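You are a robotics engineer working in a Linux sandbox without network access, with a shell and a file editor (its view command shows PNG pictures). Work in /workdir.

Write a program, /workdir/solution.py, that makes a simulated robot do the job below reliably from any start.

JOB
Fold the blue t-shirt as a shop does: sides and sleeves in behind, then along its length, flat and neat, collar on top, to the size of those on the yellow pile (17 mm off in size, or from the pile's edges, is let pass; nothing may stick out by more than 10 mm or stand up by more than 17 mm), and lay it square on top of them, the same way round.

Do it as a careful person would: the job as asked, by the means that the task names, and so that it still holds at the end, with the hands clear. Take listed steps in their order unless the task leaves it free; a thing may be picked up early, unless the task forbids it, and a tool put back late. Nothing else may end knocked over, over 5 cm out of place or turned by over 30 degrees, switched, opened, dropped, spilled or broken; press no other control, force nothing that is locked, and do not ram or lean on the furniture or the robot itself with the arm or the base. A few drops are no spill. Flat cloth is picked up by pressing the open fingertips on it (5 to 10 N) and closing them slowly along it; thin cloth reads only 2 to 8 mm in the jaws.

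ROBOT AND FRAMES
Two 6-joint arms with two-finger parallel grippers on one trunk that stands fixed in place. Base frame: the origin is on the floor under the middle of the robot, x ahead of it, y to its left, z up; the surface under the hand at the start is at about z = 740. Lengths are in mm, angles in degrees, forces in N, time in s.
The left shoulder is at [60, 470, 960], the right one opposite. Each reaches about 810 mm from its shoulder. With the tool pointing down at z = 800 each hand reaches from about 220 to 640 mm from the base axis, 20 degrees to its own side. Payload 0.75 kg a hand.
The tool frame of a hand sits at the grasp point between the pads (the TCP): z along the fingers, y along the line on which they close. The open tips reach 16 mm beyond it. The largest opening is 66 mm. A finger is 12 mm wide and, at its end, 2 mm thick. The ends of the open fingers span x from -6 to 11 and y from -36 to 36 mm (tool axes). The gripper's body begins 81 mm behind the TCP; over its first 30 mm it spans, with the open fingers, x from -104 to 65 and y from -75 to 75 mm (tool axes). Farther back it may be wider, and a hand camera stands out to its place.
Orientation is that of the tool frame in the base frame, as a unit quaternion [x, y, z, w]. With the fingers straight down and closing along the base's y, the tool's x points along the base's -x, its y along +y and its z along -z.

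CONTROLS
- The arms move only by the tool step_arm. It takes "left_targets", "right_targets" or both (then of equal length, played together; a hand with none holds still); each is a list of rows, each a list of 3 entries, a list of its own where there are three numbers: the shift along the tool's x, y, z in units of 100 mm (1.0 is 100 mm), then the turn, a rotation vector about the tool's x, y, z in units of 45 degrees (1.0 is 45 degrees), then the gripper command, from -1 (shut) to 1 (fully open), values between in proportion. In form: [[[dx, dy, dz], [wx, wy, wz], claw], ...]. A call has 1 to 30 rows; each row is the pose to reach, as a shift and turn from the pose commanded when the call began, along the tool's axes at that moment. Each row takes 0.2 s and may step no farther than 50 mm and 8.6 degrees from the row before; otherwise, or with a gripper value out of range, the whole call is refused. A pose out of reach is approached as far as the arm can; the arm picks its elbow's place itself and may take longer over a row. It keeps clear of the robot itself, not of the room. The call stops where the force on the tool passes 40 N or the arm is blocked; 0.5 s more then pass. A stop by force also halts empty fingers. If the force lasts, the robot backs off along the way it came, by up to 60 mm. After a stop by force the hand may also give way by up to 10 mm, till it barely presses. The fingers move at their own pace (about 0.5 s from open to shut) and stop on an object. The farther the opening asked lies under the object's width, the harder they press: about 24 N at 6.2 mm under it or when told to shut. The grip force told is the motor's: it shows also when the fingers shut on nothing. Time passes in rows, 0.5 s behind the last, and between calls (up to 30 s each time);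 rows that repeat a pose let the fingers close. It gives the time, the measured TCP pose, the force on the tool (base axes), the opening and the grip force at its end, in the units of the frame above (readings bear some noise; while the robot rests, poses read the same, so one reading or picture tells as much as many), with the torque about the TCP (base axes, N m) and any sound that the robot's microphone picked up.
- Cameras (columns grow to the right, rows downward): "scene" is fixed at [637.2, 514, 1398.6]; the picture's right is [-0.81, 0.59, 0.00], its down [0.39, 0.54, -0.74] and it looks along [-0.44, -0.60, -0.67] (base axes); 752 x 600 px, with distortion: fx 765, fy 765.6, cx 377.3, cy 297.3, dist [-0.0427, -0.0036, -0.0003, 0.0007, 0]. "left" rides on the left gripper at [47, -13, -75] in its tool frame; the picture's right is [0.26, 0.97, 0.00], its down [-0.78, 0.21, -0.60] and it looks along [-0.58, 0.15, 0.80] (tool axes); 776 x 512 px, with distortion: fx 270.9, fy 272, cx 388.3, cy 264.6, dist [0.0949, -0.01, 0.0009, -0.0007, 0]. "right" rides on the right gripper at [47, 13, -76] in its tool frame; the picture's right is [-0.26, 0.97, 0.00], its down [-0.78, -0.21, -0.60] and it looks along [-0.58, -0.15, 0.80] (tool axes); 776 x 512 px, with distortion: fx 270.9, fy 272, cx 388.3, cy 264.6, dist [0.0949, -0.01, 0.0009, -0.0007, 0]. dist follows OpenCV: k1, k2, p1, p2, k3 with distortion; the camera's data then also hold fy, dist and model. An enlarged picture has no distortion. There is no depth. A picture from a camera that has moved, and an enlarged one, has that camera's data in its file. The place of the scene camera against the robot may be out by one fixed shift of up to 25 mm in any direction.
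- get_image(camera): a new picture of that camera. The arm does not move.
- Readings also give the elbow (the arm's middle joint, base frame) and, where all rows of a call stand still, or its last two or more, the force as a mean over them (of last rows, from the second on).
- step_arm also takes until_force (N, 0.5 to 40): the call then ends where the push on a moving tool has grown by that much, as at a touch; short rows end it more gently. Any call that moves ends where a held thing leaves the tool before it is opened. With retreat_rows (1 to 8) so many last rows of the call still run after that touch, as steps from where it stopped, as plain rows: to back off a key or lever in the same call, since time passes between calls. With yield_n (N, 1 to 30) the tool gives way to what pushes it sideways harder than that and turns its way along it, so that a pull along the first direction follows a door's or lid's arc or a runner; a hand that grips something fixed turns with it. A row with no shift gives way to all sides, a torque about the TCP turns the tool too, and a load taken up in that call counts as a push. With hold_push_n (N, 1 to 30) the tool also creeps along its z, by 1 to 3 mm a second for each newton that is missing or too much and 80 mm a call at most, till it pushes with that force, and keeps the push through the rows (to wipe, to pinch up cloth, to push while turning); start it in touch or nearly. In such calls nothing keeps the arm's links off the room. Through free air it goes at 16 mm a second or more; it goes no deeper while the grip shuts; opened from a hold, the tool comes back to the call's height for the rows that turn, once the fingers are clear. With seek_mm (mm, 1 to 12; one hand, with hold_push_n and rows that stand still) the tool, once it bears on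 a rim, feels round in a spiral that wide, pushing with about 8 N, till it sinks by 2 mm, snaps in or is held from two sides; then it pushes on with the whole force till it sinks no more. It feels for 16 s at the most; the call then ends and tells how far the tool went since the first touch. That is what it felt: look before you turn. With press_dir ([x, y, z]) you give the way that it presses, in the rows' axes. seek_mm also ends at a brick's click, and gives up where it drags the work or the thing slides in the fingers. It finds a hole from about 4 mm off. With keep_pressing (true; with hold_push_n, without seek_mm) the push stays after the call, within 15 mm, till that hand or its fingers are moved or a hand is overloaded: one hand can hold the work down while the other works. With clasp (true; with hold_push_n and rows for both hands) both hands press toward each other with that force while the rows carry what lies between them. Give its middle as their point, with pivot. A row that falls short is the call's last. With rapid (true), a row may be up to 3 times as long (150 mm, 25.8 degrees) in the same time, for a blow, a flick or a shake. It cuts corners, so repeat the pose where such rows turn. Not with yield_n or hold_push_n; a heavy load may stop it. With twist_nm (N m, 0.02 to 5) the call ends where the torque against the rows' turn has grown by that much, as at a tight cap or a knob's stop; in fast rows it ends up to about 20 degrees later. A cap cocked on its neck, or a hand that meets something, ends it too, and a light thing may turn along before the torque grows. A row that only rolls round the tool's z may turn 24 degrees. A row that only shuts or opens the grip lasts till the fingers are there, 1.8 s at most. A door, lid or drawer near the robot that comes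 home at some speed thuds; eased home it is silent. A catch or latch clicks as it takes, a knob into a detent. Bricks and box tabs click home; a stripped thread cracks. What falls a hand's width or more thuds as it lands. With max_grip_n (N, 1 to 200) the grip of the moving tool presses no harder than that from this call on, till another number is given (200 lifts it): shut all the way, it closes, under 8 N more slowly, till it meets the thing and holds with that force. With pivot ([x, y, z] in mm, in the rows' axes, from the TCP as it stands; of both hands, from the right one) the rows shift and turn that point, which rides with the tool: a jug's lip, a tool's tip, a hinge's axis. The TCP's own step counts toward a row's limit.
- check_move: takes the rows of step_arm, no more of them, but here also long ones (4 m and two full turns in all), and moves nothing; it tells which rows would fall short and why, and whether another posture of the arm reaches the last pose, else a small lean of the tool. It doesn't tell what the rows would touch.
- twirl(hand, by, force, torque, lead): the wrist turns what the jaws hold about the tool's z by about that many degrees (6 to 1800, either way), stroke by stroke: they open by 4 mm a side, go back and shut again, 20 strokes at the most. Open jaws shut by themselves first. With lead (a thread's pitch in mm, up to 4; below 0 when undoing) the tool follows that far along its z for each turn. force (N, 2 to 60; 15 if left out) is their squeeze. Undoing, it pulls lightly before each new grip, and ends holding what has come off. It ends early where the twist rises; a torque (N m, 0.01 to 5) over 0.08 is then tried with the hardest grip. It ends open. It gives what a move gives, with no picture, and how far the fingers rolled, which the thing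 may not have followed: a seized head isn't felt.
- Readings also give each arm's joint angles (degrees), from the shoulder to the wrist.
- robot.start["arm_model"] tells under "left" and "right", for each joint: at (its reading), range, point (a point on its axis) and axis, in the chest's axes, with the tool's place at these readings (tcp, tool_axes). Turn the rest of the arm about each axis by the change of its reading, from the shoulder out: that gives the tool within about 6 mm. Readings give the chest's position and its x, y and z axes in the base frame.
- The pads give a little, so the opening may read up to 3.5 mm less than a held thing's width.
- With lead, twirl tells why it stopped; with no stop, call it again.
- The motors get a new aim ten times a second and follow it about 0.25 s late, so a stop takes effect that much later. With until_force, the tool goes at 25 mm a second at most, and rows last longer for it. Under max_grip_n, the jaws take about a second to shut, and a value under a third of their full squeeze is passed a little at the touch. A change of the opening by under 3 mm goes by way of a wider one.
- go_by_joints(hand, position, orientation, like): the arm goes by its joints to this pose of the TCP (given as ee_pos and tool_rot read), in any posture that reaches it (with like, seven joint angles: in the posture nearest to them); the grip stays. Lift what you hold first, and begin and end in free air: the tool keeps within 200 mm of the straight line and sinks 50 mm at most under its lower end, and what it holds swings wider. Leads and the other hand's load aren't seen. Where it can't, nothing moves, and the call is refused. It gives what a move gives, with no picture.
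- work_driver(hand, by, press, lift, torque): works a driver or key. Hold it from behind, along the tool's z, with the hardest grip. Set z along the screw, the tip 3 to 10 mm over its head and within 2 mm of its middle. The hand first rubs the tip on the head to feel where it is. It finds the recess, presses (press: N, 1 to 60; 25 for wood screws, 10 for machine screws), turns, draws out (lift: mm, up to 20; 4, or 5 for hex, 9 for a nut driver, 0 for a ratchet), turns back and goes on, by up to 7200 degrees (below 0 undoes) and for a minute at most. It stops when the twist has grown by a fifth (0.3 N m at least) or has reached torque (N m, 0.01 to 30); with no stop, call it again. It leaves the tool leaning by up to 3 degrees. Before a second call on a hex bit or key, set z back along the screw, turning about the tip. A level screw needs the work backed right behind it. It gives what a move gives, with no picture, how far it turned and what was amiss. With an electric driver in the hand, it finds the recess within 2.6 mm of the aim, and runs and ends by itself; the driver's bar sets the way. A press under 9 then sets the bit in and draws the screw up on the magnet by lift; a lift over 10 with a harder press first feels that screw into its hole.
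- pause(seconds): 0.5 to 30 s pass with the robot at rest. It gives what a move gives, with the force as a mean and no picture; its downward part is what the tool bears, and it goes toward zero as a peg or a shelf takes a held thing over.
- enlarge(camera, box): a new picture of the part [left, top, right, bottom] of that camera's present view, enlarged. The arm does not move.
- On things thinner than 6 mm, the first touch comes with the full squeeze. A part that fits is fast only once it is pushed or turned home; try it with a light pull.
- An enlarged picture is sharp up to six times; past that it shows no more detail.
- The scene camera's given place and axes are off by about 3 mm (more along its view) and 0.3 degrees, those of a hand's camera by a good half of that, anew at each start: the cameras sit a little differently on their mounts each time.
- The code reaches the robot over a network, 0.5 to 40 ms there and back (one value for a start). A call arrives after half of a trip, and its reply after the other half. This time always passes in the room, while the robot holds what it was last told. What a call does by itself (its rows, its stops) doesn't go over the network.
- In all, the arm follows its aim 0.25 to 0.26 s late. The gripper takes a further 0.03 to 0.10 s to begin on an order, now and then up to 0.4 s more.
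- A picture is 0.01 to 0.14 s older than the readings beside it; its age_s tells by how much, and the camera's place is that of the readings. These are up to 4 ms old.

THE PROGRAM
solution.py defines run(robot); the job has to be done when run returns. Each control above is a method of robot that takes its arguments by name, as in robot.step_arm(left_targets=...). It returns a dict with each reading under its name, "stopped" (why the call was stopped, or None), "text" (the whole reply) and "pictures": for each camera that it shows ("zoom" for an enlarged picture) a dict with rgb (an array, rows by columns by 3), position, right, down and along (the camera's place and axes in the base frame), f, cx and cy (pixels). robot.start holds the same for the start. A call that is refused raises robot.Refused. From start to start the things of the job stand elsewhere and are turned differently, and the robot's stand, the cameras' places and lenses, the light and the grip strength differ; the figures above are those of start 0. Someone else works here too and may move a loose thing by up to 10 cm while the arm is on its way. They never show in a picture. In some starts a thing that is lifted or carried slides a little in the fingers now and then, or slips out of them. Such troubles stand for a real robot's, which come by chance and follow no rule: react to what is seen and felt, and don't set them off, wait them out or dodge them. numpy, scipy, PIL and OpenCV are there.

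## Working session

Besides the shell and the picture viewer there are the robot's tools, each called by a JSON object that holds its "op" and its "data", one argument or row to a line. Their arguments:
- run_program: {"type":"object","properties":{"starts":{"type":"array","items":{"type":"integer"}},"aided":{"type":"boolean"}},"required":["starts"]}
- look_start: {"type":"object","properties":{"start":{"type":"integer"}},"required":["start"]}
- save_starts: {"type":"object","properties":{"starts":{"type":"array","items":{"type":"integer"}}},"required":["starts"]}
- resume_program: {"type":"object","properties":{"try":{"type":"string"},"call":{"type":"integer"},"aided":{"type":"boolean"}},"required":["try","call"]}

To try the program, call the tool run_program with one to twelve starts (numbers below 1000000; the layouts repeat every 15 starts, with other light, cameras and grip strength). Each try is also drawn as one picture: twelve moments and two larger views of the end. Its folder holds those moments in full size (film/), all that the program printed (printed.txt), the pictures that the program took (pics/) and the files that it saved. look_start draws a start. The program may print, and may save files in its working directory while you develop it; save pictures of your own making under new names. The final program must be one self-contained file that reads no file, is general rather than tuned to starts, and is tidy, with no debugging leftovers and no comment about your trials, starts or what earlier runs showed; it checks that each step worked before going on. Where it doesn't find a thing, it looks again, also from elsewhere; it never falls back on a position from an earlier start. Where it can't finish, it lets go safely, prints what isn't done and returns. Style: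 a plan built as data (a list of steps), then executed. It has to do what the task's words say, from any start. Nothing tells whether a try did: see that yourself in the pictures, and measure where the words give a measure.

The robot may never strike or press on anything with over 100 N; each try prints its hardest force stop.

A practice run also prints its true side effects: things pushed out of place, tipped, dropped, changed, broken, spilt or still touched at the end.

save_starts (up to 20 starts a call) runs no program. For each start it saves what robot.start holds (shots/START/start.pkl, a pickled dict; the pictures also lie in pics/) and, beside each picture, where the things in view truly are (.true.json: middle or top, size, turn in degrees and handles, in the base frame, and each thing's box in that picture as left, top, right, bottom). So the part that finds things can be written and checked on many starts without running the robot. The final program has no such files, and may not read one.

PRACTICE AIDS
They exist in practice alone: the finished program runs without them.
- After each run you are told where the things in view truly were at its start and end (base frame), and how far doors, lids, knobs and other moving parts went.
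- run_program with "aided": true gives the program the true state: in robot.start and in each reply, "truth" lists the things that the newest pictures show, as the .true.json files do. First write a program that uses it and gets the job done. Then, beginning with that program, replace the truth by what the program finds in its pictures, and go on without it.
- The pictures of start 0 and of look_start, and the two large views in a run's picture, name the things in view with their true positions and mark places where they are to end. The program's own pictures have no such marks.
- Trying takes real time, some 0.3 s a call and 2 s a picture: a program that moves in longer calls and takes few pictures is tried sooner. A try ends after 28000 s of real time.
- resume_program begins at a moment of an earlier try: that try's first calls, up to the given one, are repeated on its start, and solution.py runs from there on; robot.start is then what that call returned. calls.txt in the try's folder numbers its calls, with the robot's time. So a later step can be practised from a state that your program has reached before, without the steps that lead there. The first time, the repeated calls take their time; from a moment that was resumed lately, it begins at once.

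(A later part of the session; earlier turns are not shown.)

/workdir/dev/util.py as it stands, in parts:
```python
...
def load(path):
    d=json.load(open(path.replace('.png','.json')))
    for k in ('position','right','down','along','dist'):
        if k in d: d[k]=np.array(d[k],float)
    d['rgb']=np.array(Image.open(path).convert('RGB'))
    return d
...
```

```bash
cd /workdir; for f in exp5 exp12 exp16 exp17 exp18 exp19 manh mock ov util; do echo "#### $f"; cat dev/$f.py; done
```

```text
#### exp5
def C_(b): return np.array(b.truth['own_corners'])
def air_grab(b,h,i,depth=0,up=14):
    t=C_(b)[i]+[0,0,up]
    be=bearing(h,t); R=tool(be,85); z=R[:,2]
    b.swing({h:(t-130*z-[0,0,20],R,1)}); b.look(h)
    t=C_(b)[i]+[0,0,up]
    b.move(h,t+depth*z,R,speed=150); b.look(h)
    close(b,h,3)
def wrap(a,p=360): return (a+p/2)%p-p/2
def lay(b,y0,w,hang):
    def both(x,z): 
        return {h:(np.array([x,y0+sg*w,z]),reach_tool(h,[x,y0+sg*w,z],-sg*50,lo=20)) for h,sg in (('left',1),('right',-1))}
    b.swing(both(620,TZ+hang+30)); b.look('scene')
    W=[both(620,TZ+hang-10),both(450,TZ+hang*.4),both(330,800),both(255,765)]
    b.path({h:[x[h] for x in W] for h in HANDS},speed=170)
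    b.path({h:[(None,None,-.1)] for h in HANDS})
    b.path({k:[(b.cmd[k][0]+[0,0,60],None,.3),(b.cmd[k][0]+[30,0,160],None,1)] for k in HANDS})
    b.swing({'left':([300,330,1050],tool(0),1),'right':([300,-330,1050],tool(0),1)}); b.look('scene')
def pinch2(b,i,j):
    C=C_(b); c=np.array(b.truth['centre'])
    if C[i,1]<C[j,1]: i,j=j,i
    G={}
    for h,k in (('left',i),('right',j)):
        d=unit((c-C[k])[:2]); p=np.array([*(C[k,:2]+14*d),TZ+16]); p[0]=max(p[0],250)
        be=bearing(h,p); yaw=be+wrap(np.degrees(np.arctan2(d[1],d[0]))-be,180)
        for lean in range(0,46,3):
            R=tool(yaw,lean)
            if ok(h,p,R): break
        else: R=reach_tool(h,p)
        G[h]=(p,R)
    b.swing({h:(p-70*R[:,2],R,.5) for h,(p,R) in G.items()})
    b.path({h:[(p+[0,0,25],),(p-[0,0,8],)] for h,(p,R) in G.items()},speed=120)
    close(b,HANDS,6)
    for h in HANDS: b.look(h)
    b.path({h:[(p-70*R[:,2],)] for h,(p,R) in G.items()})
def run(robot):
    b=Bot(robot)
    c=np.array(b.truth['centre']); y0=b.truth['centre'][1]-130
    h='right'; o='left'
    b.path({'left':[([300,330,1050],tool(0),1)],'right':[(c+[0,0,120],reach_tool(h,c+[0,0,120]),1)]})
    p=c*[1,1,0]+[0,0,778]
    b.move(h,p); close(b,h,5)
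    top=np.array([400,0,1330.])
    b.move(h,p+[0,0,80],reach_tool(h,p+[0,0,80]))
    b.swing({h:(top,reach_tool(h,top,lo=80))})
    b.look('scene')
    if b.truth['top_z']<1000: return
    i=C_(b)[:,2].argmin()
    air_grab(b,o,i)
    b.move(h,g=1)
    top=np.array([420,30,1380.]); away=np.array([250,-300,1200.])
    b.swing({h:(away,tool(bearing(h,away),80),1)})
    b.swing({o:(top,reach_tool(o,top,lo=80))})
    b.look('scene')
    if b.truth['top_z']<1000: return
    j=C_(b)[:,2].argmin(); D=b.pos(o)[2]-C_(b)[j,2]-25
    air_grab(b,h,j); log('pair',i,j,D)
    lay(b,y0,D/2,330); snap(b,y0,480)
    if {i,j}!={2,3}:
        pinch2(b,2,3); lay(b,y0,195,350); snap(b,y0,480)
    pinch2(b,0,1); lay(b,y0,125,410); snap(b,y0,480)
#### exp12
def run(robot):
    b=Bot(robot); y0=-25
    G={'left':((636,138),50),'right':((636,-164),-50)}
    nip2(b,{h:(p,a,pinch_tool(h,P3(p,750),a)) for h,(p,a) in G.items()},inside=9,press=1,tip_=True,pics=True)
    w=np.linalg.norm((b.pos('left')-b.pos('right'))[:2])/2+2; log('w',w)
    b.path({h:[(b.cmd[h][0]+[-40,0,60],)] for h in HANDS})
    if min(b.last[h+'_width'] for h in HANDS)<1: return
    def both(x,z,lo=0):
        return {h:(np.array([x,y0+sg*w,z]),reach_tool(h,[x,y0+sg*w,z],-sg*(70 if x>500 else 90),lo)) for h,sg in (('left',1),('right',-1))}
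    def go(W,T,hold=0): smooth_path(b,{h:[x[h] for x in W] for h in HANDS},T,hold)
    go([both(450,1190)],3)
    go([both(660,1190)],2.4,4); b.look('scene')
    go([both(650,1172),both(580,1120),both(450,975),both(330,845),both(255,772)],4)
    let_go(b,HANDS,30)
    park(b); b.look('scene')
#### exp16
def run(robot):
    b=Bot(robot)
    if not nip3(b,{'left':((643,96),pinch_tool('left',np.array([643,96,745.]),65)),'right':((246,98),tool(65))},w={'left':32,'right':50},pics=False): return
    c=(b.pos('left')+b.pos('right'))[:2]/2; w=np.linalg.norm((b.pos('left')-b.pos('right'))[:2])/2+2; log('w',w)
    R0={'left':tool(-20),'right':tool(65)}
    def both(c,z,a):
        G={}
        for h,sg in (('left',1),('right',-1)):
            p=P3(np.array(c)+sg*w*vec(a),z); G[h]=(p,lean_for(h,[p],rz(a if h=='left' else a*.7)@R0[h]))
        return G
    def go(W,T,hold=0,fix=0):
        smooth_path(b,{h:[x[h] for x in W] for h in HANDS},T,hold)
        if fix: settle(b,{h:W[-1][h][0] for h in HANDS},fix)
    th=60; v=vec(th+90); C=np.array([450,-20]); A=C+94*v; Bq=C-95*v; u=P3(vec(th),0)
    go([both(c+[0,-20],850,0),both(c+[0,-40],1000,15),both(Bq+175*v,1125,th)],5,4,1); b.look('scene')
    for k in range(14):
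        b.path({h:[(b.cmd[h][0]+sg*2.5*u,)] for h,sg in (('left',1),('right',-1))})
        log('pull',k,round(np.linalg.norm(b.cmd['left'][0]-b.cmd['right'][0])),round(np.linalg.norm(b.pos('left')-b.pos('right')),1),[round(float(np.dot(b.last[h+'_ft_force'],u)),1) for h in HANDS],[b.last[h+'_width'] for h in HANDS])
        if k%3==2: b.look('scene')
#### exp17
def run(robot):
    b=Bot(robot,verbose=False); park(b)
    for h,sg in (('left',1),('right',-1)):
        for p,yaw,lean in (((330,300,1100),0,0),((330,100,1100),0,0),((330,-50,1100),0,0),((450,100,1100),0,-10),((450,100,950),0,0),((450,100,950),-60,0),((450,100,950),50,0),((560,80,900),-35,25),((300,0,900),-70,15),((500,0,1200),-45,60),((330,300,1100),0,0)):
            p=np.array(p,float)*[1,sg,1]; R=lean_for(h,[p],tool(sg*yaw,lean))
            b.swing({h:(p,R,1)}); c=b.look(h)
            log(json.dumps([h,b.last[h+'_joint angles'],b.last[h+'_tool_rot'],b.last[h+'_ee_pos']]))
        park(b)
#### exp18
def run(robot):
    b=Bot(robot); th=60; v=vec(th+90)
    pl=np.array([352,42])-12*v; pr=np.array([497,-40])+12*v
    Rl=tool(th-90,35); Rr=tool(100,35)
    log(ik('right',P3(pr,750),Rr))
    if not nip3(b,{'left':(pl,Rl),'right':(pr,Rr)},w=36,pics=True,z=755): return
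    c=(b.pos('left')+b.pos('right'))[:2]/2; w=np.linalg.norm((b.pos('left')-b.pos('right'))[:2])/2+3; log('w',w)
    def both(c,z,a):
        c=np.array(c,float); n=vec(a+90)
        while np.linalg.norm(P3(c-w*n,z)-SH['right'])>796: c=c-n
        log('lay',np.round(c),z)
        pl,pr=P3(c+w*n,z),P3(c-w*n,z)
        return {'left':(pl,tool(a-90,35)),'right':(pr,far_tool('right',pr,tool(70+a/2,35)))}
    def go(W,T,hold=0,fix=0):
        smooth_path(b,{h:[x[h] for x in W] for h in HANDS},T,hold)
        if fix: settle(b,{h:W[-1][h][0] for h in HANDS},fix)
    go([both(c,860,th),both(c,1000,th)],2.5,2); b.look('scene')
    go([both((480,150),1045,20),both((525,338),1040,0)],3,4); b.look('scene')
    go([both((x,338),z,0) for x,z in ((515,1012),(480,985),(450,957),(420,930),(390,900),(350,865),(320,838),(292,815))],4,0,1); b.look('scene')
    b.play({h:[(b.cmd[h][0]+[0,0,1.5*i],b.cmd[h][1],24/33-1) for i in (1,2)] for h in HANDS})
    b.path({h:[(b.cmd[h][0]-60*b.cmd[h][1][:,2]+[0,0,15],)] for h in HANDS},speed=120)
    b.swing({'left':([300,330,1050],tool(0),1),'right':([300,-380,1050],tool(0),1)}); b.look('left'); b.look('scene')
    b.swing({'left':([400,120,900],tool(75),1)}); b.look('left')
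#### exp19
def run(robot):
    b=Bot(robot); y0=0
    G={'left':((636,138),50),'right':((636,-164),-50)}
    nip2(b,{h:(p,a,pinch_tool(h,P3(p,750),a)) for h,(p,a) in G.items()},inside=9,press=3,tip_=True)
    w=np.linalg.norm((b.pos('left')-b.pos('right'))[:2])/2+2; log('w',w)
    b.path({h:[(b.cmd[h][0]+[-40,0,60],)] for h in HANDS})
    if min(b.last[h+'_width'] for h in HANDS)<1: return
    def both(x,z,lo=0):
        return {h:(np.array([x,y0+sg*w,z]),reach_tool(h,[x,y0+sg*w,z],-sg*70,lo)) for h,sg in (('left',1),('right',-1))}
    def go(W,T,hold=0): smooth_path(b,{h:[x[h] for x in W] for h in HANDS},T,hold)
    go([both(450,1190)],3)
    go([both(620,1190)],2.4,4); b.look('scene')
    go([both(610,1172),both(540,1120),both(400,965),both(385,930),both(415,885),both(370,840),both(285,772)],5)
    let_go(b,HANDS,30)
    b.swing({h:([300,y0+sg*110,1100],lean_for(h,[[300,y0+sg*110,1100]],tool(-sg*15)),1) for h,sg in (('left',1),('right',-1))}); b.look('left'); b.look('right')
    park(b); b.look('scene')
#### manh
import sys,glob,json; sys.path.insert(0,'/workdir/dev')
from util import *
from scipy.spatial.transform import Rotation as Rot
def undist(c,f=230,W=1000,H=640):
    K=np.array([[c['f'],0,c['cx']],[0,c.get('fy',c['f']),c['cy']],[0,0,1]]); K2=np.array([[f,0,W/2],[0,f,H/2],[0,0,1]])
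    return cv2.undistort(c['rgb'],K,np.array(c['dist'],float),None,K2),K2
def segs(c):
    g=np.log(cv2.GaussianBlur(c['rgb'].astype(np.float32).mean(2),(0,0),1.0)+12)
    g=np.clip((g-np.log(12))*80,0,255).astype(np.uint8)
    L=cv2.createLineSegmentDetector(cv2.LSD_REFINE_STD,0.8,0.6,1.0).detect(g)[0].reshape(-1,2,2)
    L=L[np.linalg.norm(L[:,0]-L[:,1],axis=1)>25]
    return L
def fit(c,L):
    a,b=rays(c,L[:,0]),rays(c,L[:,1]); n=np.cross(a,b); ln=np.linalg.norm(n,axis=1); n/=ln[:,None]
    g=np.radians(np.arange(-9,9.1,1.5)); G=np.stack(np.meshgrid(g,g,g),-1).reshape(-1,3)
    e=np.abs(np.einsum('gij,nj->gni',Rot.from_rotvec(G).as_matrix(),n)).min(2)
    sc=(np.exp(-(e/.02)**2)*ln).sum(1); r=G[sc.argmax()]
    for it in range(10):
        m=Rot.from_rotvec(r).apply(n); k=np.abs(m).argmin(1); e=m[np.arange(len(m)),k]
        w=ln**2*np.exp(-(e/.015)**2); J=np.cross(m,np.eye(3)[k])
        Hs=(J.T*w)@J
        r=(Rot.from_rotvec(-np.linalg.solve(Hs+1e-4*np.eye(3),(J.T*w)@e))*Rot.from_rotvec(r)).as_rotvec()
    return r,k,np.abs(e)<.015,np.linalg.eigvalsh(Hs)
if __name__=='__main__':
  ims=[]
  for s in range(15):
    f=glob.glob(f'shots/{s}/pics/*left.png')[0]; c=load(f); L=segs(c); r,k,inl,ev=fit(c,L)
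    R=Rot.from_rotvec(r); c2=dict(c,**{q:R.apply(c[q]) for q in ('right','down','along')})
    print(s,np.round(np.degrees(r),1),np.round(np.sqrt(ev),2))
    im=c['rgb'].copy()
    for l,kk,i in zip(L,k,inl): cv2.line(im,tuple(np.int32(l[0])),tuple(np.int32(l[1])),[(255,0,0),(0,255,0),(0,255,255)][kk] if i else (90,90,90),2)
    for t in json.load(open(f.replace('.png','.true.json')))['things']:
        if 'yellow' in t['name'] and 'box' in t and t['centre'][2]>765:
            a=np.radians(t['yaw']); u=np.array([np.cos(a),np.sin(a),0]); v=np.array([-u[1],u[0],0])
            P=np.array([np.array(t['centre'])+i*u*t['size'][0]/2+j*v*t['size'][1]/2+[0,0,k*10.5] for i in (1,-1) for j in (1,-1) for k in (1,)])
            for p in project(c2,P): cv2.circle(im,tuple(np.int32(np.clip(p,-2000,2000))),4,(255,0,255),-1)
    ims.append(cv2.resize(im[::-1,::-1],None,fx=.5,fy=.5,interpolation=cv2.INTER_AREA))
  while len(ims)%4: ims.append(ims[0]*0)
  save(np.vstack([np.hstack(ims[i:i+4]) for i in range(0,len(ims),4)]),'view/a.png')
def clear(c,h,uv):
    d=rays(c,uv); x=d@c['right']/(d@c['along'])*(1 if h=='left' else -1); y=d@c['down']/(d@c['along'])
    A=(y>-.35-.06*(x+.33))&(x<-.28)&(x<-.28-.58*(y+.2)); B=(x>.25+.22*(y+.07))&(y>-.18+.45*(x-.35))
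    return ~(A|B)
#### mock
"kinematic dry run: python3 dev/mock.py [solution.py]"
import sys,runpy,pickle,os,numpy as np,json,glob
from scipy.spatial.transform import Rotation as Rot
os.chdir('/tmp')
B=runpy.run_path('/workdir/dev/base.py')
class Mock:
    class Refused(Exception): pass
    def __init__(s):
        s.start=pickle.load(open('/workdir/shots/7/start.pkl','rb')); s.st=dict(s.start); s._n=0
        s.tr=json.load(open(glob.glob('/workdir/shots/7/pics/*scene*.true.json')[0]))
        s.start['truth']=s.tr
    def step_arm(s,left_targets=None,right_targets=None,**kw):
        s._n+=1; s.st=dict(s.st)
        for h,T in (('left',left_targets),('right',right_targets)):
            if not T: continue
            p0=np.array(s.st[h+'_ee_pos']); R0=Rot.from_quat(s.st[h+'_tool_rot']); pp,RR=p0,R0; bad=0
            assert len(T)<=30
            for d,w,g in T:
                p=p0+R0.apply(np.array(d)*100); R=R0*Rot.from_rotvec(np.array(w)*45,degrees=True)
                k=3 if kw.get('rapid') else 1
                assert np.linalg.norm(p-pp)<=50*k and (RR.inv()*R).magnitude()*57.296<=8.6*k,(s._n,h,p,pp)
                if not B['ok'](h,p,R.as_matrix()) and not bad: bad=1; print('call',s._n,h,'reach?',np.round(p),np.round(B['joints'](h,p,R.as_matrix())),round(B['ik'](h,p,R.as_matrix())[0]))
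                pp,RR=p,R
            s.st[h+'_ee_pos']=list(pp); s.st[h+'_tool_rot']=list(RR.as_quat())
        s.st['time']+=.5+.2*len(left_targets or right_targets); s.st['text']=''
        return s.st
    def get_image(s,camera): return dict(s.st,truth=s.tr)
    def enlarge(s,**k): return dict(s.st,truth=s.tr)
    def pause(s,seconds): return s.st
    def go_by_joints(s,**k): return s.st
m=Mock(); runpy.run_path('/workdir/solution.py')['run'](m); print('mock ok',m.st['time'])
#### ov
import sys,glob,os; sys.path.insert(0,'/workdir/dev')
from util import *
# ov.py out cols scale files... : ortho views for files marked with '@z', raw otherwise
out,cols,s=sys.argv[1],int(sys.argv[2]),float(sys.argv[3]); ims=[]
xr=eval(os.environ.get('XR','(170,750)')); yr=eval(os.environ.get('YR','(-350,450)'))
for f in sys.argv[4:]:
    if '@' in f:
        f,z=f.split('@'); im=ortho(load(f),float(z),xr,yr,s)
    else:
        im=np.array(Image.open(f).convert('RGB'))
        if 'scene' not in f and 'film' not in f and 'zoom' not in f: im=im[::-1,::-1]
        k=min((yr[1]-yr[0])/s/im.shape[1],(xr[1]-xr[0])/s/im.shape[0]); im=cv2.resize(im,None,fx=k,fy=k,interpolation=cv2.INTER_AREA)
    im=np.ascontiguousarray(im); cv2.putText(im,f.split('/')[-3][-8:]+' '+os.path.basename(f)[:-4],(30,im.shape[0]-5),0,.45,(255,255,0),1); ims.append(im)
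w=max(i.shape[1] for i in ims); h=max(i.shape[0] for i in ims); M=np.zeros((h*((len(ims)+cols-1)//cols),w*cols,3),np.uint8)
for i,im in enumerate(ims): M[(i//cols)*h:(i//cols)*h+im.shape[0],(i%cols)*w:(i%cols)*w+im.shape[1]]=im
save(M,out)
#### util
import json, pickle, numpy as np, cv2
from PIL import Image
def load(path):
    d=json.load(open(path.replace('.png','.json')))
    for k in ('position','right','down','along','dist'):
        if k in d: d[k]=np.array(d[k],float)
    d['rgb']=np.array(Image.open(path).convert('RGB'))
    return d
def project(c,P):
    Q=(np.asarray(P,float)-c['position'])@np.array([c['right'],c['down'],c['along']]).T
    z=np.maximum(Q[...,2],1e-3); x=Q[...,0]/z; y=Q[...,1]/z
    k1,k2,p1,p2,k3=c.get('dist',[0]*5)
    r2=x*x+y*y; k=1+k1*r2+k2*r2**2+k3*r2**3
    u=(x*k+2*p1*x*y+p2*(r2+2*x*x))*c['f']+c['cx']; v=(y*k+p1*(r2+2*y*y)+2*p2*x*y)*c.get('fy',c['f'])+c['cy']
    bad=(Q[...,2]<1)|(r2>3.5)
    return np.stack([np.where(bad,-9999,u),np.where(bad,-9999,v)],-1)
def rays(c,uv):
    K=np.array([[c['f'],0,c['cx']],[0,c.get('fy',c['f']),c['cy']],[0,0,1]])
    n=cv2.undistortPointsIter(np.array(uv,float).reshape(-1,1,2),K,np.array(c.get('dist',[0]*5),float),None,None,(3,40,1e-8)).reshape(-1,2)
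    d=n[:,:1]*c['right']+n[:,1:]*c['down']+c['along']
    return d/np.linalg.norm(d,axis=1,keepdims=True)
def onplane(c,uv,z):
    d=rays(c,uv); return c['position']+d*((z-c['position'][2])/d[:,2:])
def ortho(c,z=740,xr=(100,850),yr=(-600,600),s=1.0,grid=True):
    xs=np.arange(xr[1],xr[0],-s); ys=np.arange(yr[1],yr[0],-s)
    P=np.stack(list(np.meshgrid(xs,ys,indexing='ij'))+[np.full((len(xs),len(ys)),z)],-1)
    uv=project(c,P).astype(np.float32)
    im=cv2.remap(c['rgb'],uv[...,0],uv[...,1],cv2.INTER_LINEAR)
    if grid:
        for x in range(-200,1200,100):
            r=int((xr[1]-x)/s)
            cv2.line(im,(0,r),(im.shape[1],r),(0,255,0),1) if grid==2 else cv2.line(im,(0,r),(10,r),(0,255,0),1)
            cv2.putText(im,str(x),(2,r-2),0,0.4,(0,255,0),1)
        for y in range(-900,900,100):
            q=int((yr[1]-y)/s)
            cv2.line(im,(q,0),(q,im.shape[0] if grid==2 else 10),(0,255,0),1); cv2.putText(im,str(y),(q+2,20),0,0.4,(0,255,0),1)
    return im
def save(im,f): Image.fromarray(im).save(f)
```

View /workdir/start0/pics/000_scene.png

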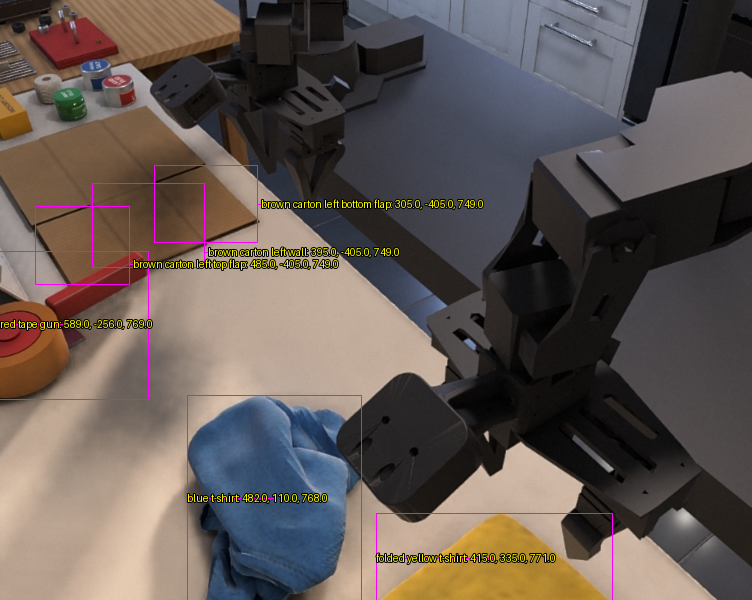

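```bash
cd /workdir; for r in 019 020 021 022 024 027; do echo $r; ls runs/${r}_start7/pics | grep png | tail -6 | tr '\n' ' '; echo; done; cat dev/exp14.py dev/exp15.py dev/exp13.py; ls runs/024_start7; cat shots/7/pics/*scene*.true.json | head -c 2500
```

```text
019
059_scene.png 062_left.png 063_right.png 074_scene.png 080_scene.png 
020
068_left.png 069_right.png 071_left.png 072_right.png 077_scene.png 083_scene.png 
021
101_left.png 112_scene.png 115_right.png 127_scene.png 130_right.png 140_scene.png 
022
093_left.png 094_right.png 096_left.png 097_right.png 100_scene.png 106_scene.png 
024
104_left.png 105_right.png 109_scene.png 112_scene.png 115_scene.png 119_scene.png 
027
132_scene.png 134_scene.png 141_scene.png 148_left.png 149_scene.png 151_left.png 
def run(robot):
    b=Bot(robot)
    nip2(b,{'left':((655,86),35,pinch_tool('left',np.array([650,86,750.]),35)),'right':((228,86),180,tool(65))},w={'left':32,'right':50},inside={'left':9,'right':20},press=1,pics=True)
    log('widths',[b.last[h+'_width'] for h in HANDS])
    c=(b.pos('left')+b.pos('right'))[:2]/2; w=np.linalg.norm((b.pos('left')-b.pos('right'))[:2])/2+2; log('w',w)
    y0=-15
    def both(c,z,a):
        G={}
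        for h,sg in (('left',1),('right',-1)):
            p=P3(np.array(c)+sg*w*vec(a),z); G[h]=(p,reach_tool(h,p,-sg*45*(a/90)+(1-a/90)*(-45 if sg>0 else 65)))
        return G
    def go(W,T,hold=0): smooth_path(b,{h:[x[h] for x in W] for h in HANDS},T,hold)
    go([both(c+[0,-30],850,0),both(c+[0,-60],1000,10),both((480,y0),1130,45),both((600,y0),1130,90)],5,4); b.look('scene')
    go([both((590,y0),1105,90),both((530,y0),1055,90),both((440,y0),960,90),both((330,y0),845,90),both((255,y0),776,90)],4)
    let_go(b,HANDS,30)
    park(b); b.look('scene')
def run(robot):
    b=Bot(robot,verbose=False); park(b)
    for h,p,c in (('left',(650,120),60),('left',(600,200),90),('right',(240,-150),0),('right',(640,-120),-60),('left',(260,120),0)):
        p=P3(p,757); R=pinch_tool(h,p-[0,0,10],c); log('==',h,p)
        b.swing({h:(p+[0,0,90],R,0)}); b.move(h,p+[0,0,30],speed=120)
        for i in range(14):
            log(np.round(b.cmd[h][0]-p),np.round(b.pos(h)-p,1),b.last[h+'_ft_force'],np.round(Rot.from_matrix(b.rot(h)@R.T).as_rotvec(degrees=True),1))
            if b.last[h+'_ft_force'][2]>22: break
            b.move(h,b.cmd[h][0]-[0,0,4])
        for f in (2,5):
            b.move(h,p+[0,0,70]); b.move(h,p+[0,0,15],speed=120); t=b.last['time']
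            o=robot.step_arm(**{h+'_targets':[[[0,0,0],[0,0,0],0]]*8},hold_push_n=f,press_dir=list(map(float,R.T@[0,0,-1]))); b.last=o
            log('push',f,np.round(b.pos(h)-p,1),o[h+'_ft_force'],round(o['time']-t,1),[l for l in o['text'].split('\n') if 'push' in l or 'crept' in l])
            o=robot.step_arm(**{h+'_targets':[[[0,0,0],[0,0,0],0]]*2}); b.last=o
            log('after',np.round(b.pos(h)-p,1),o[h+'_ft_force'])
            b.cmd[h]=(b.pos(h),b.rot(h)); b.move(h,p+[0,0,70])
            b.last=robot.go_by_joints(hand=h,position=b.pos(h).tolist(),orientation=b.last[h+'_tool_rot']); b.cmd[h]=(b.pos(h),b.rot(h))
            b.move(h,p+[0,0,70],R)
        park(b)
def run(robot):
    b=Bot(robot); hi=((.3,.3),(.8,.65),(1.02,.45),(1,0))
    flap2(b,{'left':((562,198),70,(560,-35),0)}); park1(b,'left'); b.look('scene')
    flap2(b,{'left':((262,147),90,(262,40),0)},hi,tip_=False); park1(b,'left'); b.look('scene')
    flap2(b,{'right':((594,-242),-67,(580,25),0)}); park1(b,'right'); b.look('scene')
    flap2(b,{'right':((262,-163),-90,(262,-55),0)},hi,tip_=False); park1(b,'right'); b.look('scene')
calls.txt
film
film.png
jl.txt
log.txt
pics
printed.txt
solution.py
{"time_s": 0.0, "things": [{"name": "blue t-shirt", "centre": [423.0, 50.0, 768.0], "corners": [[359.0, 127.0, 783.0], [362.0, -67.0, 744.0], [517.0, -25.0, 757.0], [453.0, 167.0, 755.0]], "top_z": 819.0, "own_corners": [[493.0, 16.0, 742.0], [396.0, 16.0, 741.0], [459.0, 129.0, 741.0], [460.0, 83.0, 777.0]], "lies_open": 0.22, "neck": [447.0, 87.0, 769.0], "box": [208, 340, 433, 490]}, {"name": "folded yellow t-shirt", "centre": [399.0, 338.0, 771.0], "size": [189.0, 229.0, 21.0], "yaw": -90.0, "tilt": 0, "foot_top_z": [761.0, 782.0], "box": [-5, 468, 194, 603]}, {"name": "folded yellow t-shirt", "centre":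 [409.0, 341.0, 750.0], "size": [189.0, 229.0, 21.0], "yaw": -93.0, "tilt": 0, "foot_top_z": [738.0, 762.0]}, {"name": "red tape gun", "centre": [539.0, -306.0, 769.0], "size": [307.0, 125.0, 58.0], "yaw": 10.0, "tilt": 0, "foot_top_z": [740.0, 798.0], "handles": [[450.0, -339.0, 769.0]], "box": [420, 194, 590, 303]}]}
```

```bash
cd /workdir; XR="(170,720)" YR="(-330,430)" python3 dev/ov.py view/a.png 3 1.5 runs/020_start7/pics/083_scene.png runs/021_start7/pics/140_scene.png runs/022_start7/pics/106_scene.png runs/024_start7/pics/119_scene.png runs/027_start7/pics/134_scene.png runs/027_start7/pics/149_scene.png
```

```text
(no output)
```

View /workdir/view/a.png

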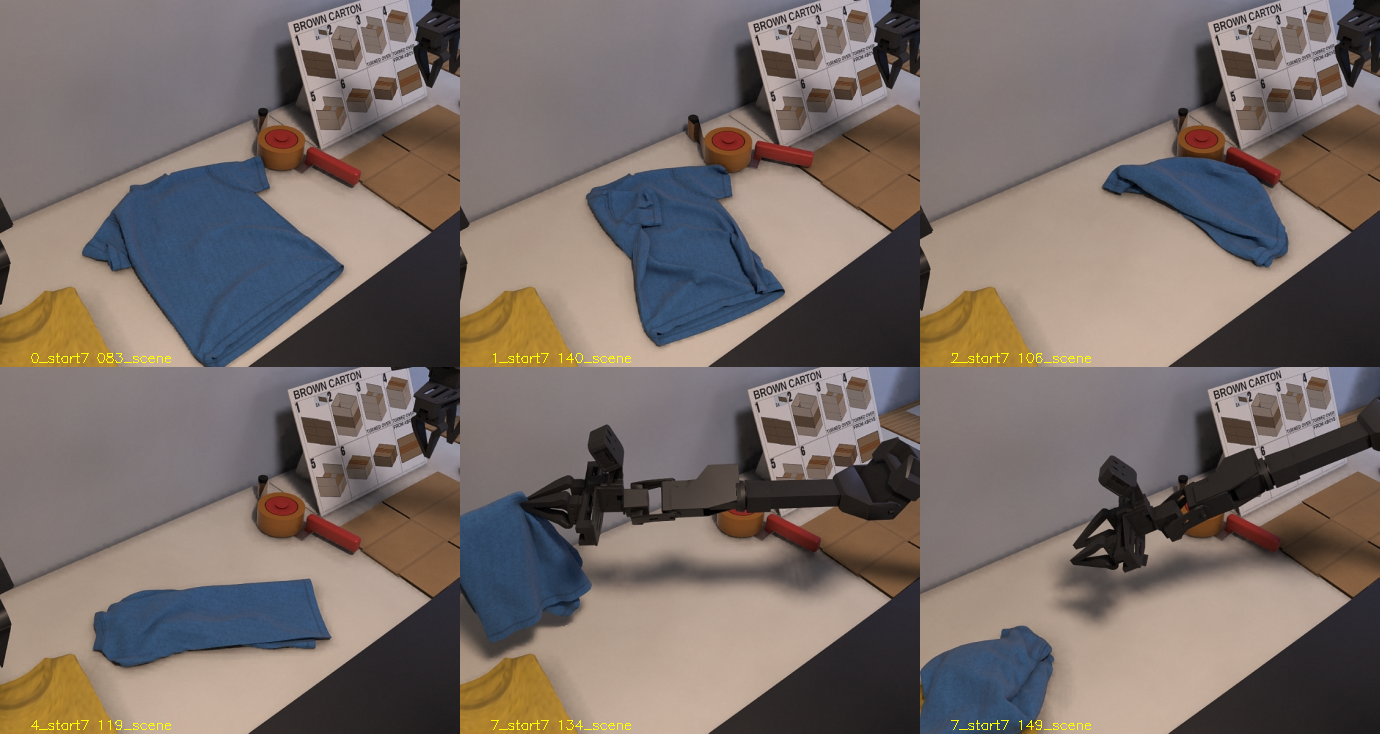

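```bash
cd /workdir; mkdir -p src; python3 - <<'E'
import json,glob
for s in range(15):
    names={}
    for f in glob.glob(f'shots/{s}/pics/*.true.json'):
        for t in json.load(open(f))['things']:
            names[t['name']]=t
    print(s,[(n[:14],t['centre'][:2],t.get('yaw')) for n,t in names.items() if 'tape gun' in n or 'left wall' in n or 'blue t' in n])
E
cat runs/026_start8/pics/*003*.json | head -c 900; ls runs/026_start8/pics | head -8; python3 -c "
import pickle; s=pickle.load(open('shots/7/start.pkl','rb')); print(s.keys()); print({k:v for k,v in s['pictures']['left'].items() if k!='rgb'})"; cat runs/026_start8/printed.txt; cat runs/028_start7/log.txt | head -30
```

```text
0 [('blue t-shirt', [482.0, 110.0], None), ('red tape gun', [589.0, -256.0], 10.0), ('brown carton l', [395.0, -405.0], None)]
1 [('blue t-shirt', [435.0, 90.0], None), ('red tape gun', [589.0, -256.0], 10.0), ('brown carton l', [395.0, -405.0], None)]
2 [('blue t-shirt', [495.0, -80.0], None), ('red tape gun', [589.0, -456.0], 10.0), ('brown carton l', [395.0, -605.0], None)]
3 [('blue t-shirt', [310.0, 41.0], None), ('red tape gun', [489.0, -356.0], 10.0)]
4 [('blue t-shirt', [434.0, -18.0], None)]
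5 [('blue t-shirt', [418.0, -138.0], None)]
6 [('blue t-shirt', [418.0, 57.0], None)]
7 [('blue t-shirt', [423.0, 50.0], None), ('red tape gun', [539.0, -306.0], 10.0)]
8 [('blue t-shirt', [336.0, -14.0], None), ('red tape gun', [489.0, -356.0], 10.0)]
9 [('blue t-shirt', [388.0, 42.0], None), ('red tape gun', [539.0, -306.0], 10.0), ('brown carton l', [345.0, -455.0], None)]
10 [('blue t-shirt', [436.0, -150.0], None)]
11 [('blue t-shirt', [532.0, -141.0], None), ('red tape gun', [639.0, -506.0], 10.0), ('brown carton l', [445.0, -655.0], None)]
12 [('blue t-shirt', [380.0, 63.0], None), ('red tape gun', [539.0, -306.0], 10.0), ('brown carton l', [345.0, -455.0], None)]
13 [('blue t-shirt', [424.0, -88.0], None), ('red tape gun', [539.0, -406.0], 10.0), ('brown carton l', [345.0, -555.0], None)]
14 [('blue t-shirt', [447.0, 142.0], None), ('red tape gun', [589.0, -256.0], 10.0), ('brown carton l', [395.0, -405.0], None)]
{"position": [279.7, 290.0, 1173.2], "right": [-0.2533, 0.9674, -0.0048], "down": [0.7795, 0.2071, 0.5911], "along": [0.5729, 0.1459, -0.8065], "f": 270.9, "cx": 388.3, "cy": 264.6, "fy": 272.0, "dist": [0.0949, -0.01, 0.0009, -0.0007, 0], "model": "radial", "age_s": 0.037}000_left.json
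000_left.png
000_right.json
000_right.png
000_scene.json
000_scene.png
003_left.json
003_left.png
dict_keys(['stopped', 'text', 'time', 'left_ee_pos', 'left_tool_rot', 'left_ft_force', 'left_ft_torque', 'left_width', 'left_grip_force', 'left_joint angles', 'left_elbow', 'right_ee_pos', 'right_tool_rot', 'right_ft_force', 'right_ft_torque', 'right_width', 'right_grip_force', 'right_joint angles', 'right_elbow', 'chest position', 'chest axes', 'pictures', 'arm_model'])
{'position': array([ 269.5,  149.2, 1121.4]), 'right': array([-0.2544,  0.967 ,  0.0173]), 'down': array([0.7842, 0.1958, 0.5888]), 'along': array([ 0.566 ,  0.1634, -0.8081]), 'f': 270.9, 'cx': 388.3, 'cy': 264.6, 'fy': 272.0, 'dist': array([ 0.0949, -0.01  ,  0.0009, -0.0007,  0.    ]), 'model': 'radial', 'age_s': 0.022}
pinch tool left [636. 138. 750.] (np.float64(-40.0), 30)
pinch tool right [ 636. -164.  750.] (np.float64(39.999999999999986), 24)
t=75.0 real=2 #2 left cmd [636. 138. 827.] err [ 3.7 12.3 -2.4] w 66.0 F [-6.6, 3.9, 0.9] 
t=75.0 real=2 #2 right cmd [ 636. -164.  827.] err [ 6.6 -6.2 10.5] w 66.0 F [-10.2, -4.8, 1.1] 
t=76.0 real=3 #3 left cmd [636. 138. 783.] err [ 5.8 10.4  2.3] w 66.0 F [0.2, 0.3, 1.8] 
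t=76.0 real=3 #3 right cmd [ 636. -164.  783.] err [ 9.9 -4.2 15.1] w 66.0 F [1.7, -0.1, 1.3] 
   look left call 4 {'own_corners': [[633.0, -152.0, 746.0], [632.0, 141.0, 753.0], [338.0, 155.0, 741.0], [321.0, -188.0, 741.0]], 'neck': [274.0, -6.0, 763.0], 'lies_open': 0.85, 'top_z': 788.0}
edge left [-3. -2.]
   look right call 5 {'own_corners': [[633.0, -152.0, 746.0], [632.0, 141.0, 753.0], [338.0, 155.0, 741.0], [321.0, -188.0, 741.0]], 'neck': [274.0, -6.0, 763.0], 'lies_open': 0.85, 'top_z': 788.0}
edge right [11.  9.]
t=77.2 real=8 #6 left cmd [621. 118. 773.] err [3.1 4.2 0.1] w 32.0 F [0.6, -0.7, 2.0] 
t=77.2 real=8 #6 right cmd [ 631. -144.  760.] err [ 4.4 -2.4  7.8] w 32.0 F [-8.7, -4.4, 1.8] 
miss {'left': array([-2.8, -6.3, 15.8]), 'right': array([-5.8,  1.8, 10.6])}
t=78.2 real=14 #7 left cmd [624. 124. 754.] err [ 0.4 -0.7  4.9] w 32.0 F [-3.0, 1.2, 5.7] 
t=78.2 real=14 #7 right cmd [ 637. -146.  746.] err [ 6.9  3.3 19.2] w 32.0 F [-10.7, -3.4, 6.8] 
miss {'left': array([-2.7, -4.9,  1.8]), 'right': array([2.8, 5.9, 8.6])}
t=79.9 real=23 #8 left cmd [624. 124. 754.] err [ 1.7 -1.2  5.2] w 2.6 F [2.6, -2.9, 5.2] 
t=79.9 real=23 #8 right cmd [ 637. -146.  746.] err [ 9.1  4.9 18.2] w 1.5 F [3.6, 3.1, 6.7] 
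w 134.32838886648622
t=80.8 real=26 #9 left cmd [584. 124. 814.] err [ -1.2   4.4 -13.9] w 2.4 F [7.5, -4.0, -2.3] 
t=80.8 real=26 #9 right cmd [ 597. -146.  806.] err [ 5.2 -2.1 -4.9] w 1.5 F [8.5, 5.7, -2.1] 
t=84.3 real=38 #10 left cmd [ 450.  134. 1190.] err [ 2.4  1.  -3.4] w 2.4 F [-4.2, 4.2, -4.6] 
t=84.3 real=38 #10 right cmd [ 450. -134. 1190.] err [ 5.6 -2.4 -2.4] w 1.4 F [-2.0, -0.4, -4.2] 
t=88.0 real=49 #11 left cmd [ 620.  134. 1190.] err [-1.   0.9 -6.1] w 2.2 F [-7.0, 3.0, -3.8] 
t=88.0 real=49 #11 right cmd [ 620. -134. 1190.] err [ 1.2 -1.   5.8] w 1.4 F [-8.6, -4.1, -4.9] 
   look scene call 12 {'own_corners': [[640.0, -132.0, 1178.0], [625.0, 150.0, 1172.0], [632.0, 186.0, 823.0], [640.0, -147.0, 811.0]], 'neck': [632.0, 13.0, 746.0], 'lies_open': 0.15, 'top_z': 1182.0}
t=93.6 real=69 #13 left cmd [285. 134. 772.] err [ 5.9 -0.1  0.7] w 2.2 F [1.9, -2.8, 0.6] 
t=93.6 real=69 #13 right cmd [ 285. -134.  772.] err [11.5  3.4  5.1] w 1.4 F [1.9, 3.2, -0.2] 
t=94.5 real=73 #14 left cmd [285. 134. 775.] err [ 4.8  2.8 -4.2] w 30.3 F [2.9, -1.3, -0.8] 
t=94.5 real=73 #14 right cmd [ 285. -134.  775.] err [10.1  1.   1.5] w 30.4 F [2.0, 3.4, -1.5] 
```

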